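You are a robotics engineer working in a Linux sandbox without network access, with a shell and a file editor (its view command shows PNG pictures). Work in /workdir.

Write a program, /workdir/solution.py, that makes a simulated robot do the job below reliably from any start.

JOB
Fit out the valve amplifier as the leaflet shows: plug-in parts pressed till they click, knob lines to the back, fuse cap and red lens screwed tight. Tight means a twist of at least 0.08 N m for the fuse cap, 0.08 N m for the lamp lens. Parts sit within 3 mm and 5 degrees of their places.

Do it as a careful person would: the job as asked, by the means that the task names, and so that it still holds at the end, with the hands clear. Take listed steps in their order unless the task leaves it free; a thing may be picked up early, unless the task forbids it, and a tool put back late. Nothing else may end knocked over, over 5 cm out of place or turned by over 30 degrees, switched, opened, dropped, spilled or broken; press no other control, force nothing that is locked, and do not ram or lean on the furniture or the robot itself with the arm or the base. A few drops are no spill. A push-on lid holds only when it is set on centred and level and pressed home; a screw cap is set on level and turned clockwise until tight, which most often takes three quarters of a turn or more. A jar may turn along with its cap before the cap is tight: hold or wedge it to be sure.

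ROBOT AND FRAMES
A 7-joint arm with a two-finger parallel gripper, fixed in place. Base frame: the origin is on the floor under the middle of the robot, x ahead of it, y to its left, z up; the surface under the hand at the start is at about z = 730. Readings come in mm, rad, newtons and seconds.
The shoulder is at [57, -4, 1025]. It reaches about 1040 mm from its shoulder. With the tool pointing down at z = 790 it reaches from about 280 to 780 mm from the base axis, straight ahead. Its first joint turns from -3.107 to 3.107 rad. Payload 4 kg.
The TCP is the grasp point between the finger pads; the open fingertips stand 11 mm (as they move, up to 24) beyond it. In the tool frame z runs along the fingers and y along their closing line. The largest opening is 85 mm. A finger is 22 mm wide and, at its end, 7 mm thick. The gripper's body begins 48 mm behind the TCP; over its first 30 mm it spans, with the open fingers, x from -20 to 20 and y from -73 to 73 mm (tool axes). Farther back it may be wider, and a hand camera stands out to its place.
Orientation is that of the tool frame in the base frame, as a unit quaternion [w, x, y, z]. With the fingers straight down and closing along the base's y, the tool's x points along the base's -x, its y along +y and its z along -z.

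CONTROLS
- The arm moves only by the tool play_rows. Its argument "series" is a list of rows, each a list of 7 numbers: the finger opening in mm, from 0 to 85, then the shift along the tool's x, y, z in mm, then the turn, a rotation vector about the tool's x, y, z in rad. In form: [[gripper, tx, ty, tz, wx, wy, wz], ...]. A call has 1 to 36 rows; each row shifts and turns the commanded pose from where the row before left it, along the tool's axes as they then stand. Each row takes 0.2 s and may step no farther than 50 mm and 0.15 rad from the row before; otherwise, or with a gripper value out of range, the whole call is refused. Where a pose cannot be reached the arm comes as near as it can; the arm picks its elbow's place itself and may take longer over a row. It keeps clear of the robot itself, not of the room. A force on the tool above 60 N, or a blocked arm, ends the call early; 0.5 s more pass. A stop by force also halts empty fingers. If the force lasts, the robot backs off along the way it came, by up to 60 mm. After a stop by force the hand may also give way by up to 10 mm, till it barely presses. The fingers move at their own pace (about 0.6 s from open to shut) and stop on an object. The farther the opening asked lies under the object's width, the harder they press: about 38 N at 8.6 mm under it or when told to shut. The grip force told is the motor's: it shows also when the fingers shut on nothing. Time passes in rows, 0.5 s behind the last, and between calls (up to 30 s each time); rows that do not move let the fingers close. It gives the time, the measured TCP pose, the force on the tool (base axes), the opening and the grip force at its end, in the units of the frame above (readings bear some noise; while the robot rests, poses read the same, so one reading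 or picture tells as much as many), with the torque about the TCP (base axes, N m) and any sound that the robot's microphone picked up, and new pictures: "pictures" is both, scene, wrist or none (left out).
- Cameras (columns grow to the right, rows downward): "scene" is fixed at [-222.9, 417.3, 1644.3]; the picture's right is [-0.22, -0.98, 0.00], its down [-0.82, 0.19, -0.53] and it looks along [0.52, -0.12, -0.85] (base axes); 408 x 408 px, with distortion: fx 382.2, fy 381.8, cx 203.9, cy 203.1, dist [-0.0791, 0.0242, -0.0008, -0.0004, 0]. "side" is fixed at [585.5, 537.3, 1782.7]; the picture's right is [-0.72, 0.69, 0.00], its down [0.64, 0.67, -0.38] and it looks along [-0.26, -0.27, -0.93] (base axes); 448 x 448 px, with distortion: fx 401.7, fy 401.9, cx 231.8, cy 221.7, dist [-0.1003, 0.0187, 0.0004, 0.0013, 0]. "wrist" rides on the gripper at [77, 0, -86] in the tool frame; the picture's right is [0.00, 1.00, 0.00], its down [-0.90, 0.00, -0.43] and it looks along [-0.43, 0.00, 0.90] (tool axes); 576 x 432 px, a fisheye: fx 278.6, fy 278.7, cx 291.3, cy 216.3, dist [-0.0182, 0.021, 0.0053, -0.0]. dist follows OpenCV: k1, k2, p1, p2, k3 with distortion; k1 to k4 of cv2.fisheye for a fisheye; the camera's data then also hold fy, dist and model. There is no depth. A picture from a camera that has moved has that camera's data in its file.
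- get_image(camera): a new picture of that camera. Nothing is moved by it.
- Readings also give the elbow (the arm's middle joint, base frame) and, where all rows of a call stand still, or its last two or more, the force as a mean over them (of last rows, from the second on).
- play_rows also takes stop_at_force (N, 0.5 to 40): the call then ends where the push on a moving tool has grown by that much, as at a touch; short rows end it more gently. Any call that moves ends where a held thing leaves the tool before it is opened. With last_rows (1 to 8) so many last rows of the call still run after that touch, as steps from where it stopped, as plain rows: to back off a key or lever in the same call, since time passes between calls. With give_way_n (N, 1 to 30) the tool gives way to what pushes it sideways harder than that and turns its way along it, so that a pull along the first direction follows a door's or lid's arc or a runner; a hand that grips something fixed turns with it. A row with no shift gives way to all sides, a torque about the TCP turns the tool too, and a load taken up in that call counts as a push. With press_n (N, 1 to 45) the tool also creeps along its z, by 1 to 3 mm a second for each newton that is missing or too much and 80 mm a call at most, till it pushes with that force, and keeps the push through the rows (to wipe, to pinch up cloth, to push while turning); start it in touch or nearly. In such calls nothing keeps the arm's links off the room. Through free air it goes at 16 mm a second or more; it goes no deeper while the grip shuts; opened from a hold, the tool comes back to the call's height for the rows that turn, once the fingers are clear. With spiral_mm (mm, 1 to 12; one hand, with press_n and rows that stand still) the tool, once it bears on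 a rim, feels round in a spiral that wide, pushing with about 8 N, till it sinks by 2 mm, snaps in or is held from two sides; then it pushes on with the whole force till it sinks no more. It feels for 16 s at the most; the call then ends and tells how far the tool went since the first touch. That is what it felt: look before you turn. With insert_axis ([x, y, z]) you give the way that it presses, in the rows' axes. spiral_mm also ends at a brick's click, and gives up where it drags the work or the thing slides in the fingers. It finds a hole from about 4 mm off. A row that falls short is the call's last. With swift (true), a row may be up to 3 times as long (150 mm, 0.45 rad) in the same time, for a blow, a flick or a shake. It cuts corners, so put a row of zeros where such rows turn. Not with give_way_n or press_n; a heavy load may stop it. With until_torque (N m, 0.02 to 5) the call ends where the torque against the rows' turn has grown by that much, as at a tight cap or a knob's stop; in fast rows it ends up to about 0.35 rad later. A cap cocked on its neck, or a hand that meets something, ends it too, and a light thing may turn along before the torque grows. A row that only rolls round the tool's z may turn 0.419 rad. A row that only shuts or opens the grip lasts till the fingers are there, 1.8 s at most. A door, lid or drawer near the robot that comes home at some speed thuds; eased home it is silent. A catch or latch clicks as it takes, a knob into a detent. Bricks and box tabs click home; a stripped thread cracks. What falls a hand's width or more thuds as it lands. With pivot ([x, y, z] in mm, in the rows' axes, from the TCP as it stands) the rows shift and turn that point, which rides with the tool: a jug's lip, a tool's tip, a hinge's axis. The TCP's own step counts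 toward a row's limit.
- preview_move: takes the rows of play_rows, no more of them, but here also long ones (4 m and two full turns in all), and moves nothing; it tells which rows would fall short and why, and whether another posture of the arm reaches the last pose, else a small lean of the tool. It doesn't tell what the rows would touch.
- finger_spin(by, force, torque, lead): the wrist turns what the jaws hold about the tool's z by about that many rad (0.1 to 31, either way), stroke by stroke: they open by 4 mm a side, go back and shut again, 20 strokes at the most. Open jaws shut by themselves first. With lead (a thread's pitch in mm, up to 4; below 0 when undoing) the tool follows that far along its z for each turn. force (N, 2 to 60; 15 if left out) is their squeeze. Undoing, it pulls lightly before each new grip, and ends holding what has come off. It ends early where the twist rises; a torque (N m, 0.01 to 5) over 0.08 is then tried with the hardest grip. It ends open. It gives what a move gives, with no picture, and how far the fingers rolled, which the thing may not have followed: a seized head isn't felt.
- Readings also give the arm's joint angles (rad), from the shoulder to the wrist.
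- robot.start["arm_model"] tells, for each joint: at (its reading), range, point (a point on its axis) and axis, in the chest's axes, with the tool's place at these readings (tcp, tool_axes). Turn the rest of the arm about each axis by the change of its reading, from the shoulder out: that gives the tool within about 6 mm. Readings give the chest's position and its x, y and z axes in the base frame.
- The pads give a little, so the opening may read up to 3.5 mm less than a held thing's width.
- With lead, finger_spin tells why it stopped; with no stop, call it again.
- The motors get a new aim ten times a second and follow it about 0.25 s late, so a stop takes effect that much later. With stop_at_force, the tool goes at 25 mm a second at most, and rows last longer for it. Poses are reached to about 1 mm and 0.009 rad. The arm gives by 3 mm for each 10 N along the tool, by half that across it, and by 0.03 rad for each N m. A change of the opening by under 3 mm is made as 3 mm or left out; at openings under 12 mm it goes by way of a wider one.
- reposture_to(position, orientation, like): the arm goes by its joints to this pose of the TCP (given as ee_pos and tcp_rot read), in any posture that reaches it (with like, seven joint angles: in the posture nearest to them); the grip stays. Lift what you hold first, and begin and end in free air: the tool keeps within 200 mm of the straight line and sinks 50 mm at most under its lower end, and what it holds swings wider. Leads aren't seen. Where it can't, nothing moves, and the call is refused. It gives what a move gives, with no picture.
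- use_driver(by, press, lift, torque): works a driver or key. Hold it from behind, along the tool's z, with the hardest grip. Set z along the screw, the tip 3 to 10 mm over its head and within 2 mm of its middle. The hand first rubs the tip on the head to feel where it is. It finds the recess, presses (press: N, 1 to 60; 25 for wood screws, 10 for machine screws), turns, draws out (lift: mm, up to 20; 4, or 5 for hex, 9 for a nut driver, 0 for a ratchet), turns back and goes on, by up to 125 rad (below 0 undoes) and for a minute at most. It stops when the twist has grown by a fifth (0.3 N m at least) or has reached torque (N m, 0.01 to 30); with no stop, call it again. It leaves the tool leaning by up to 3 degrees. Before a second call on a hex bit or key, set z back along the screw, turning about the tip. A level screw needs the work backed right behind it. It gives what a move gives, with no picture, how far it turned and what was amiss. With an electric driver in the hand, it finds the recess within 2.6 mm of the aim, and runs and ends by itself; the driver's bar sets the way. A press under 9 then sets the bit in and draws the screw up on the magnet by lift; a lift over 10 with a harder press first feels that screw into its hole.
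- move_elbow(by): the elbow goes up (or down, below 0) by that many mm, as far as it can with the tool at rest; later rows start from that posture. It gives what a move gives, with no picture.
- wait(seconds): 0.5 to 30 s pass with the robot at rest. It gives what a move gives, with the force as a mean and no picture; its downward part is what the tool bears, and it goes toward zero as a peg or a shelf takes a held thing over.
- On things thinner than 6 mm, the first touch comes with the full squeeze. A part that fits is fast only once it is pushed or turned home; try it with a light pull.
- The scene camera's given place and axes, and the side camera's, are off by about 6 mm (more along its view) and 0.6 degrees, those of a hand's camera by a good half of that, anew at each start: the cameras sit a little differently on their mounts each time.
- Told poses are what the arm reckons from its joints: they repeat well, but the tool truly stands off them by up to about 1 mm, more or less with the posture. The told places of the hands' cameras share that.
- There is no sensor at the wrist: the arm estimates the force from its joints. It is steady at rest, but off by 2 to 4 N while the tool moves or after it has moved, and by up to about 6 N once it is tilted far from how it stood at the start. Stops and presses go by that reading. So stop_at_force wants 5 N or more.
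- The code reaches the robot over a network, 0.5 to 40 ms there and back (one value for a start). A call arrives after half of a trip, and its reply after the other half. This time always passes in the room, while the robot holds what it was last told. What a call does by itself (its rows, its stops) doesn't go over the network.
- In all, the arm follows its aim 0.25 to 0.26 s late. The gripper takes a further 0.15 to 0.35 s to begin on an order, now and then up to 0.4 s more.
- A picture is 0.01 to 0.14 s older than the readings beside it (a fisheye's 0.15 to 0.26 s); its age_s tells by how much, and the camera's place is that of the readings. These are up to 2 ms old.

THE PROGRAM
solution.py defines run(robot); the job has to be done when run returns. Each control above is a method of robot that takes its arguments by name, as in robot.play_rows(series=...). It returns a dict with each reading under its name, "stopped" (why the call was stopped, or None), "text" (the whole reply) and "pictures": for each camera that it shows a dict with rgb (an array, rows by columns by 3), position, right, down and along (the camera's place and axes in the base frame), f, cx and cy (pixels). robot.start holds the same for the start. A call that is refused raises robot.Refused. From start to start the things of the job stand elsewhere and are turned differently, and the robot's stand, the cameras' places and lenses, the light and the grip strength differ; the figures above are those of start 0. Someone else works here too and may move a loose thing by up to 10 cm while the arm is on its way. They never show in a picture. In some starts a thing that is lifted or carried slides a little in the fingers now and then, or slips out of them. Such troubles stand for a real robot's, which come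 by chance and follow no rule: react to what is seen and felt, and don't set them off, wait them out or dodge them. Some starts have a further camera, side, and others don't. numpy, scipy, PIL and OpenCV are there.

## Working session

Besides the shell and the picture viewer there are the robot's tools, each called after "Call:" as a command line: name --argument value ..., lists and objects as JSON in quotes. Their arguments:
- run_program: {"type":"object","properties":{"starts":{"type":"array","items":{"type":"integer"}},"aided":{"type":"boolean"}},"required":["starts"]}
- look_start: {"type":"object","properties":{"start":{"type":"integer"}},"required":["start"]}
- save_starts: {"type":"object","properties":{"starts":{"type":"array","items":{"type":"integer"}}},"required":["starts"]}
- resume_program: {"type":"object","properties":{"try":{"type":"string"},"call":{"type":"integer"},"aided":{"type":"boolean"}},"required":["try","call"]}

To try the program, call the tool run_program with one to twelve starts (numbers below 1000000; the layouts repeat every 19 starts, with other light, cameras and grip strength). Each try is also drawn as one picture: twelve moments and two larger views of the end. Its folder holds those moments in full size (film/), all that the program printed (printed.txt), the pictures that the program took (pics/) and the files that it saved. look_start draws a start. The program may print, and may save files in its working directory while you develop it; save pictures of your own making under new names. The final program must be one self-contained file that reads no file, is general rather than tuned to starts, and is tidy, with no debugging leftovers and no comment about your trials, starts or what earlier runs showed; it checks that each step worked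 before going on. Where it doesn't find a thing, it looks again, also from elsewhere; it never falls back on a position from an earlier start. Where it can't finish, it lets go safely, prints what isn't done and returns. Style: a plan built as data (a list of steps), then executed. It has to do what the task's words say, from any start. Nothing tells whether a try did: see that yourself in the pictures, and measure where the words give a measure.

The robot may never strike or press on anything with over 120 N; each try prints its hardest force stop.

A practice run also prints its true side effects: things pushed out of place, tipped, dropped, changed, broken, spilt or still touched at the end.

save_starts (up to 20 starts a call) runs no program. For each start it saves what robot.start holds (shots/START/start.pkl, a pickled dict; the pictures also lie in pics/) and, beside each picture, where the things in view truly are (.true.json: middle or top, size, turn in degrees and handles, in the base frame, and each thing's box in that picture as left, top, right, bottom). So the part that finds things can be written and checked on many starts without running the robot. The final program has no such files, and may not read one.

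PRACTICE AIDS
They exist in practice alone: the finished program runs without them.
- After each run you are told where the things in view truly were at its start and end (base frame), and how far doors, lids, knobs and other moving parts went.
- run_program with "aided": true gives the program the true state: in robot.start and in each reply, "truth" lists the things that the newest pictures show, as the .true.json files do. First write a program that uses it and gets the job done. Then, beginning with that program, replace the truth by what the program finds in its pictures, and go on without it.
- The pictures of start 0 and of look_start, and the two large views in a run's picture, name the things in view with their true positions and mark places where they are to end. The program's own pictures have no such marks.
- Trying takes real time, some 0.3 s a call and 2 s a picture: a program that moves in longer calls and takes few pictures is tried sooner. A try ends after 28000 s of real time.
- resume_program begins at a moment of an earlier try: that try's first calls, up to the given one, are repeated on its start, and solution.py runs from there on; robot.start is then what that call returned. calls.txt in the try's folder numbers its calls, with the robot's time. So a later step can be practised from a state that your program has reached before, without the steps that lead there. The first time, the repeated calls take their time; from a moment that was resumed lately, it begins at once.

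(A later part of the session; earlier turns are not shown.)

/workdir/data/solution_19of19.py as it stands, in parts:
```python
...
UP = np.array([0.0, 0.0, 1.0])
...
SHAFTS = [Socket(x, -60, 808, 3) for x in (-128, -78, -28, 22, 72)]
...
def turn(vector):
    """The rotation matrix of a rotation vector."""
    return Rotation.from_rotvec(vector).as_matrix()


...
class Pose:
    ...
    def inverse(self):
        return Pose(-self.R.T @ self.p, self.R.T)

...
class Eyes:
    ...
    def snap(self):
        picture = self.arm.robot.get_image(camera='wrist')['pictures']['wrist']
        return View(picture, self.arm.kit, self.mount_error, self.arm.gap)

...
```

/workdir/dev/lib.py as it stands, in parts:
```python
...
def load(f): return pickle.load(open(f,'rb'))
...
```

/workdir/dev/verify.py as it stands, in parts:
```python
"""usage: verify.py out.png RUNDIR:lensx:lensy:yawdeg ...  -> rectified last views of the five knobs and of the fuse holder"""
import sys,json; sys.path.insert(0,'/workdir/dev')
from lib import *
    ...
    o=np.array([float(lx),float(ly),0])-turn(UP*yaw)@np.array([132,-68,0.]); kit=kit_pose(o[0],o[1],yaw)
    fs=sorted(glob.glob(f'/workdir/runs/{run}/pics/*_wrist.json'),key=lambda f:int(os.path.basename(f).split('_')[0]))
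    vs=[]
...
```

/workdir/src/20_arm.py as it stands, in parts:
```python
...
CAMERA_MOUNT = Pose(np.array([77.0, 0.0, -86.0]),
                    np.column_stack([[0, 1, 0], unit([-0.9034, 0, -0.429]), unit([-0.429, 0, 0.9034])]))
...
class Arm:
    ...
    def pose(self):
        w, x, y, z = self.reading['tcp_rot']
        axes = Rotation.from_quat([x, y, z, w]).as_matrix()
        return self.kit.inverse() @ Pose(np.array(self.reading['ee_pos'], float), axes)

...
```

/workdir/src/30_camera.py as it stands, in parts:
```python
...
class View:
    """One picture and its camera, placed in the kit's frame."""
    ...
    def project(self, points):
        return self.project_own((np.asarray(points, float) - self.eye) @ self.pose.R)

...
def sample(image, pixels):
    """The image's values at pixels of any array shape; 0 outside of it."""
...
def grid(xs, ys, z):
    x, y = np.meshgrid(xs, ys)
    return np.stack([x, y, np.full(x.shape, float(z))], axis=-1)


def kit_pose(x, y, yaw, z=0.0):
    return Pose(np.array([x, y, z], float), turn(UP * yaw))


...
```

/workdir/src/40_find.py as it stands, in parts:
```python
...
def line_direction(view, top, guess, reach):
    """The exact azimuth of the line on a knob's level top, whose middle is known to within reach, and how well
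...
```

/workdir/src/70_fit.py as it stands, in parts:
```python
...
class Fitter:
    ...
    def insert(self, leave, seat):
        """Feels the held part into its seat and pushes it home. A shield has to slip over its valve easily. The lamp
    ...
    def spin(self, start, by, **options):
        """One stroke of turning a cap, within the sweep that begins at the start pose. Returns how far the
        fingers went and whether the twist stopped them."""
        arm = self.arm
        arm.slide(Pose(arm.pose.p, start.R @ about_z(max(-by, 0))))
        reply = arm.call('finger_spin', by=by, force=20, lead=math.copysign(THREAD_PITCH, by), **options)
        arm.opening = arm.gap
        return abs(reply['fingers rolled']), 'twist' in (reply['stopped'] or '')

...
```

View /workdir/v/ver051.png

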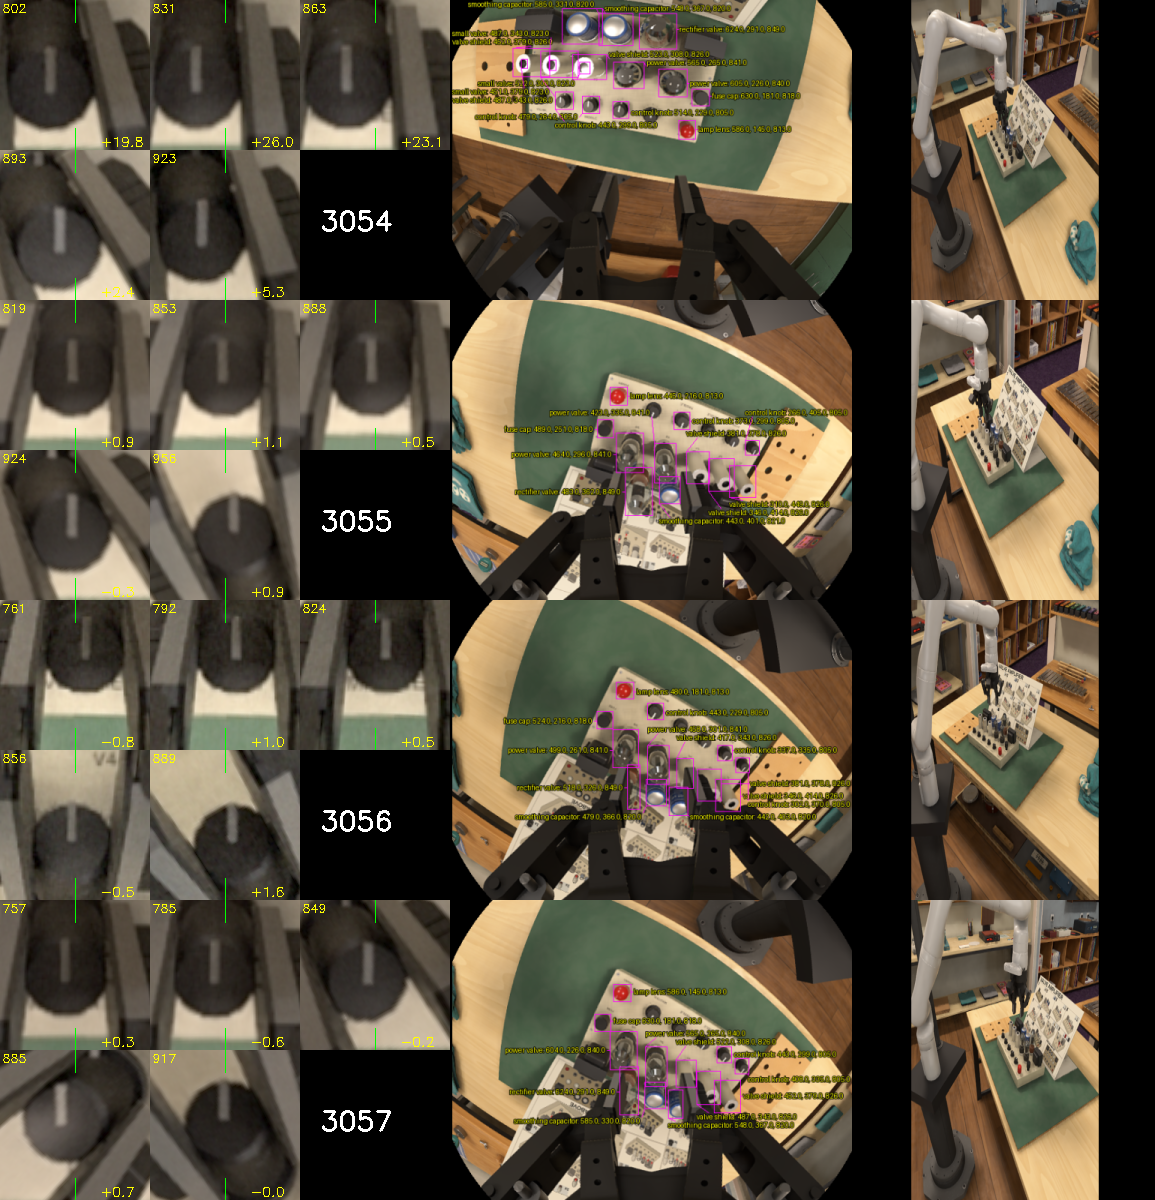

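```bash
cd /workdir && export OMP_NUM_THREADS=1
cat > dev/verify2.py <<'E'
"""usage: verify2.py out.png RUN:lensx:lensy:yaw ... -> recentred knob angles, and the last views of the fuse and lamp holders before their caps"""
import sys,json; sys.path.insert(0,'/workdir/dev')
from lib import *
rows=[]
for arg in sys.argv[2:]:
    run,lx,ly,yaw=arg.split(':'); yaw=math.radians(float(yaw))
    o=np.array([float(lx),float(ly),0])-turn(UP*yaw)@np.array([132,-68,0.]); kit=kit_pose(o[0],o[1],yaw)
    fs=sorted(glob.glob(f'/workdir/runs/{run}/pics/*_wrist.json'),key=lambda f:int(os.path.basename(f).split('_')[0]))
    vs=[]
    for f in fs[-110:]:
        d=json.load(open(f)); d['rgb']=cv2.imread(f[:-4]+'png')[:,:,::-1]; vs.append((int(os.path.basename(f).split('_')[0]),View(d,kit,None,30)))
    tcp=lambda v:(v.pose@CAMERA_MOUNT.inverse()).p
    out=[]
    for s in SHAFTS:
        c=np.array([s.x,s.y,814.5])
        n,v=[(n,v) for n,v in vs if np.linalg.norm((tcp(v)-c)[:2])<14 and abs(tcp(v)[2]-c[2])<25][-1]
        best=max((line_direction(v,c+[dx,dy,0],math.pi/2,4) for dx in (-4,0,4) for dy in (-3,0,3)),key=lambda r:r[1])
        out.append(f'{math.degrees(best[0])-90:+.1f}')
    print(run,out)
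    c=np.array([138,-12,816.])
    tiles=[]
    for n,v in vs:
        px=v.project(c[None])[0]; dist=np.linalg.norm(v.pose.p-c)
        if 40<px[0]<536 and 20<px[1]<330 and dist<420:
            P=grid(c[0]+np.linspace(-24,24,80),c[1]-np.linspace(-24,24,80),c[2])
            t=np.ascontiguousarray((255*(sample(v.rgb,v.project(P))/255).clip(0,1)**0.7)[:,:,::-1].astype(np.uint8))
            cv2.putText(t,str(n),(2,10),0,0.35,(0,255,255),1); tiles.append((n,t))
    calls=[l.split() for l in open(f'/workdir/runs/{run}/calls.txt')]
    spins=[int(l[0]) for l in calls if l[3]=='finger_spin']
    shots=[int(l[0]) for l in calls if l[3]=='get_image']
    k=sum(1 for s in shots if s>spins[-1])
    limit=[n for n,_ in vs][-k]
    tiles=[t for n,t in tiles if n<limit][-14:]
    tiles=[np.zeros((80,80,3),np.uint8)]*(15-len(tiles))+tiles
    row=np.hstack(tiles); cv2.putText(row,run[-4:],(4,48),0,0.8,(255,255,255),2); rows.append(row)
cv2.imwrite(sys.argv[1],np.vstack(rows))
E
(python dev/verify.py v/ver052.png 052_start3069:480:180:-45 052_start3059:445:216:-45 052_start3060:551:251:-45 052_start3061:586:145:-45 &
timeout 400 python dev/verify2.py v/fuse_v4.png 050_start3050:480:181:-45 050_start3051:516:216:-45 050_start3052:586:216:-45 050_start3053:586:145:-45 051_start3054:586:145:-45 051_start3055:445:216:-45 051_start3056:480:181:-45 051_start3057:586:145:-45 052_start3069:480:180:-45 052_start3059:445:216:-45 052_start3060:551:251:-45 052_start3061:586:145:-45; wait)
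```

```text
050_start3050 ['-0.4', '+0.8', '-0.8', '+0.7', '-0.9']
050_start3051 ['-1.0', '-0.0', '+0.1', '-0.1', '-0.5']
050_start3052 ['+0.5', '-1.0', '+0.1', '+0.7', '-0.2']
050_start3053 ['-0.4', '+1.1', '-1.0', '+0.3', '-0.1']
051_start3054 ['-0.9', '-0.7', '+0.5', '-0.0', '-0.3']
051_start3055 ['+1.1', '+1.2', '+0.5', '-0.3', '+0.9']
051_start3056 ['-0.8', '+1.0', '+0.5', '-0.6', '+0.7']
051_start3057 ['+0.3', '-0.4', '-0.2', '+0.7', '+0.0']
052_start3069 ['+0.6', '+0.5', '+1.0', '-0.7', '-0.7']
052_start3059 ['+0.5', '-0.6', '+0.9', '+1.6', '-0.2']
052_start3060 ['-0.1', '+0.4', '-0.6', '-0.1', '+0.9']
052_start3061 ['-0.2', '-0.1', '+0.6', '-0.5', '+0.9']
```

View /workdir/v/ver052.png

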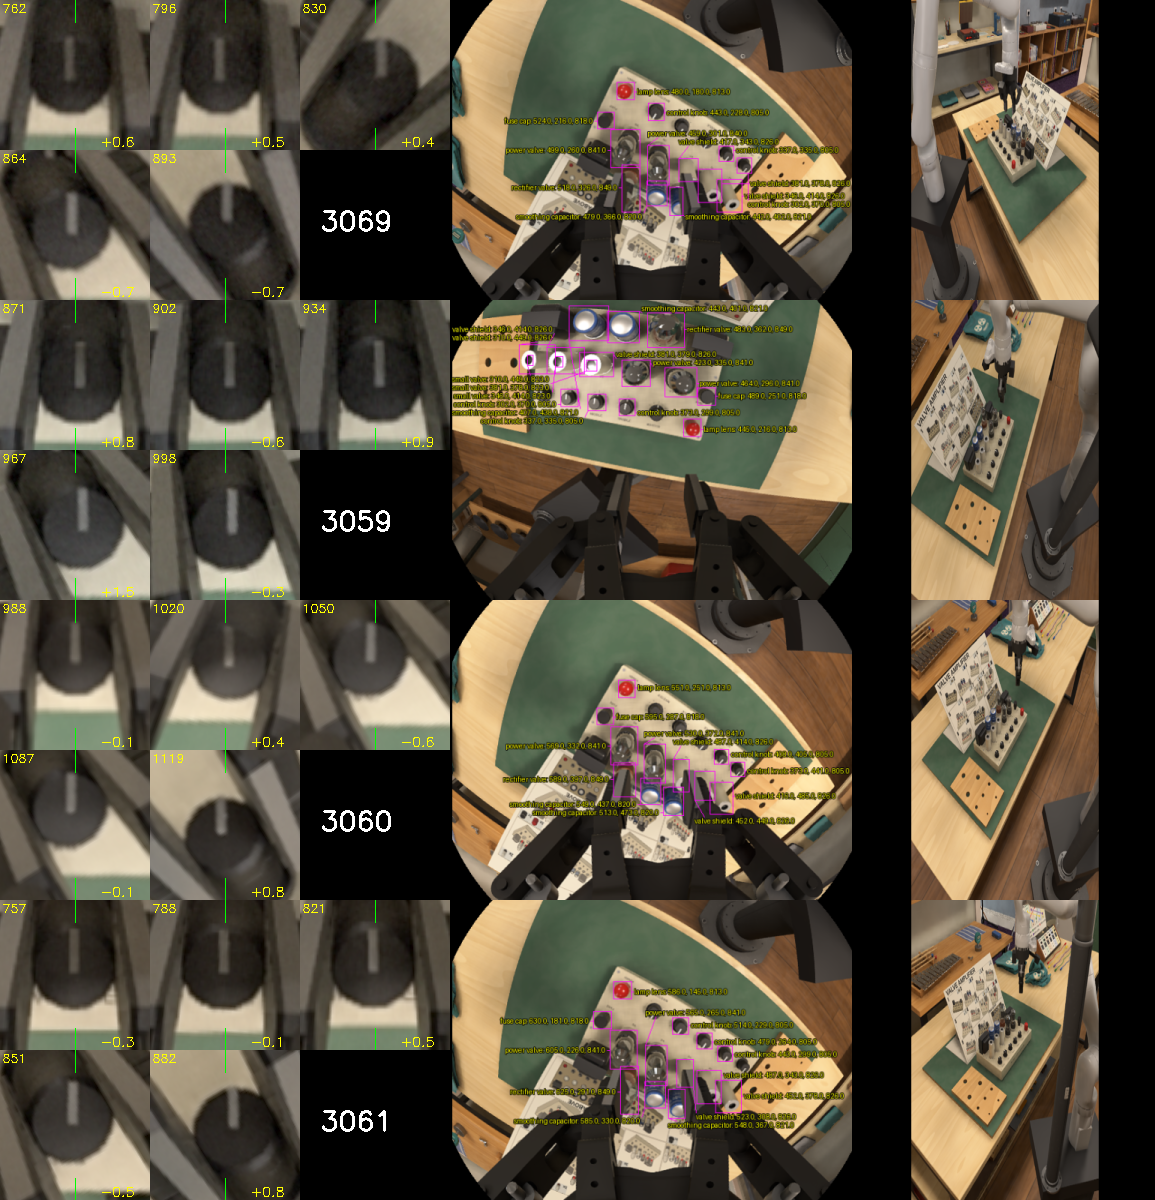

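View /workdir/v/fuse_v4.png

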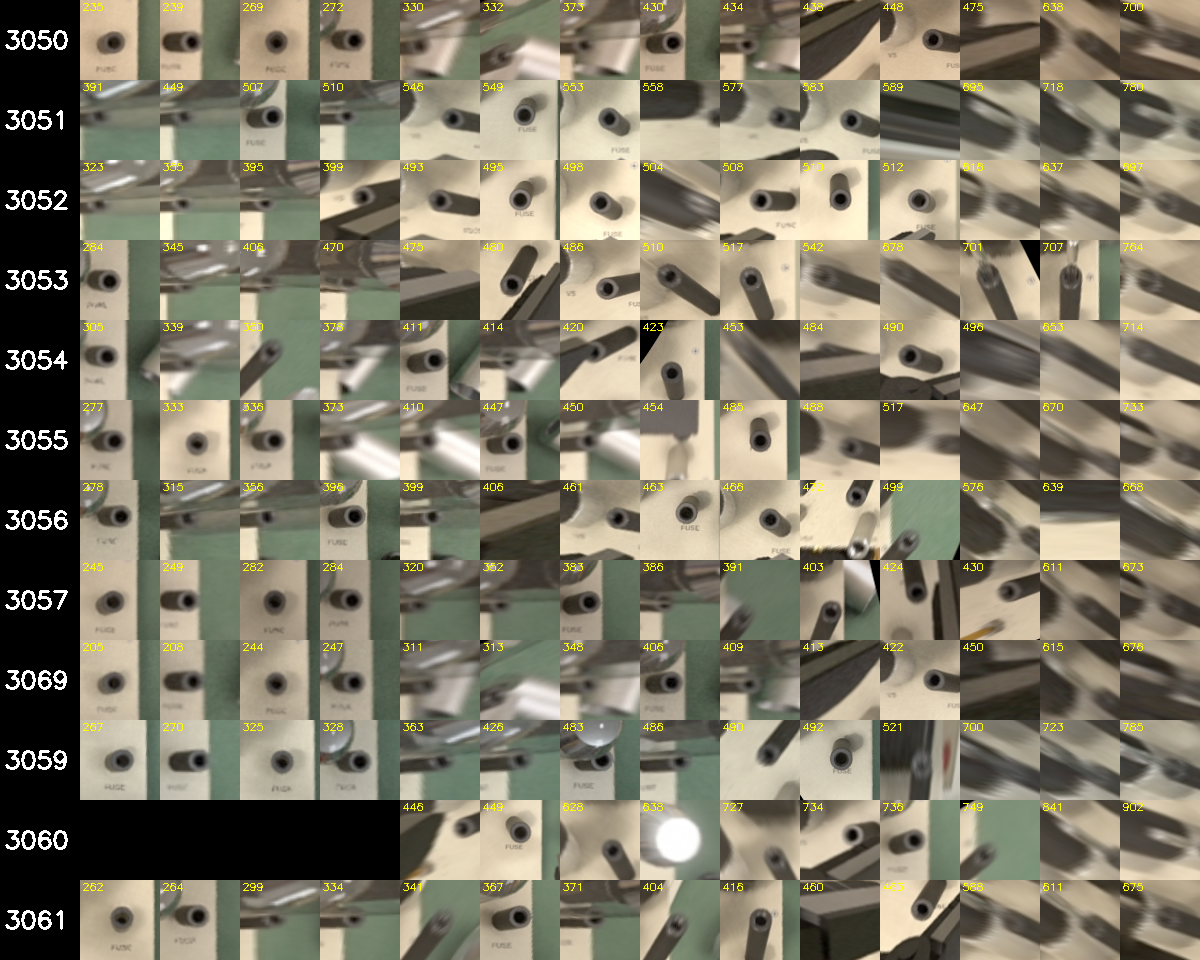

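```bash
cd /workdir && export OMP_NUM_THREADS=1 && cat > dev/verify3.py <<'E'
import sys,json; sys.path.insert(0,'/workdir/dev')
from lib import *
tiles=[]
for arg in sys.argv[2:]:
    run,lx,ly,yaw,*ns=arg.split(':'); yaw=math.radians(float(yaw))
    o=np.array([float(lx),float(ly),0])-turn(UP*yaw)@np.array([132,-68,0.]); kit=kit_pose(o[0],o[1],yaw)
    for n in ns:
        f=f'/workdir/runs/{run}/pics/{int(n):03d}_wrist.json'
        d=json.load(open(f)); im=cv2.imread(f[:-4]+'png'); d['rgb']=im[:,:,::-1]; v=View(d,kit,None,30)
        px=v.project(np.array([[138,-12,814.],[138,-12,825.]]))
        t=cv2.getRectSubPix(im,(50,50),tuple(map(float,px[0]))); t=cv2.resize(t,(200,200),interpolation=cv2.INTER_CUBIC)
        t=(255*(t/255)**0.75).astype(np.uint8)
        q=(px[1]-px[0])*4+100; cv2.circle(t,(int(q[0]),int(q[1])),16,(0,255,0),1)
        cv2.putText(t,f'{run[-4:]} {n}',(2,14),0,0.5,(0,255,255),1); tiles.append(t)
tiles+=[np.zeros((200,200,3),np.uint8)]*(-len(tiles)%6)
cv2.imwrite(sys.argv[1],np.vstack([np.hstack(tiles[i:i+6]) for i in range(0,len(tiles),6)]))
E
python dev/verify3.py v/fuse_raw.png 050_start3050:480:181:-45:638:700 050_start3051:516:216:-45:718:780 050_start3052:586:216:-45:637:697 050_start3053:586:145:-45:707:764 051_start3054:586:145:-45:653:714 051_start3055:445:216:-45:670:733 051_start3056:480:181:-45:576:668 051_start3057:586:145:-45:611:673 052_start3069:480:180:-45:615:676 052_start3059:445:216:-45:723:785 052_start3060:551:251:-45:841:902 052_start3061:586:145:-45:611:675
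```

```text
(no output)
```

View /workdir/v/fuse_raw.png

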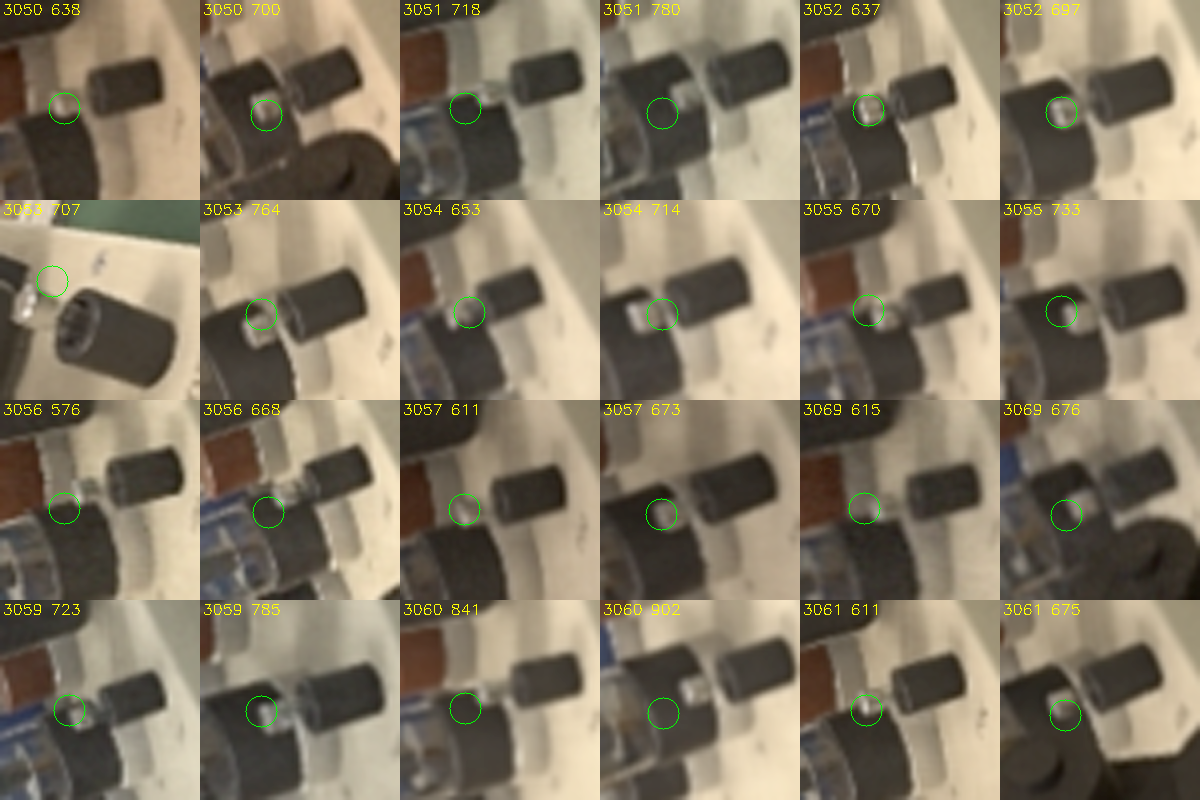

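```bash
cd /workdir && cmp solution.py runs/052_start3061/solution.py && cmp solution.py runs/050_start3050/solution.py && echo "same as tested"; grep -nE "open\(|imwrite|pickle|truth|np\.(load|save)|TODO" solution.py; grep -nE "^(import|from) " solution.py; python dev/lint.py
```

```text
same as tested
6:import collections
7:import contextlib
8:import functools
9:import heapq
10:import itertools
11:import math
12:from dataclasses import dataclass, replace
14:import cv2
15:import numpy as np
16:from scipy.optimize import least_squares, minimize
17:from scipy.spatial import cKDTree
18:from scipy.spatial.transform import Rotation
unused ['run']
long 0 lines 2291
```

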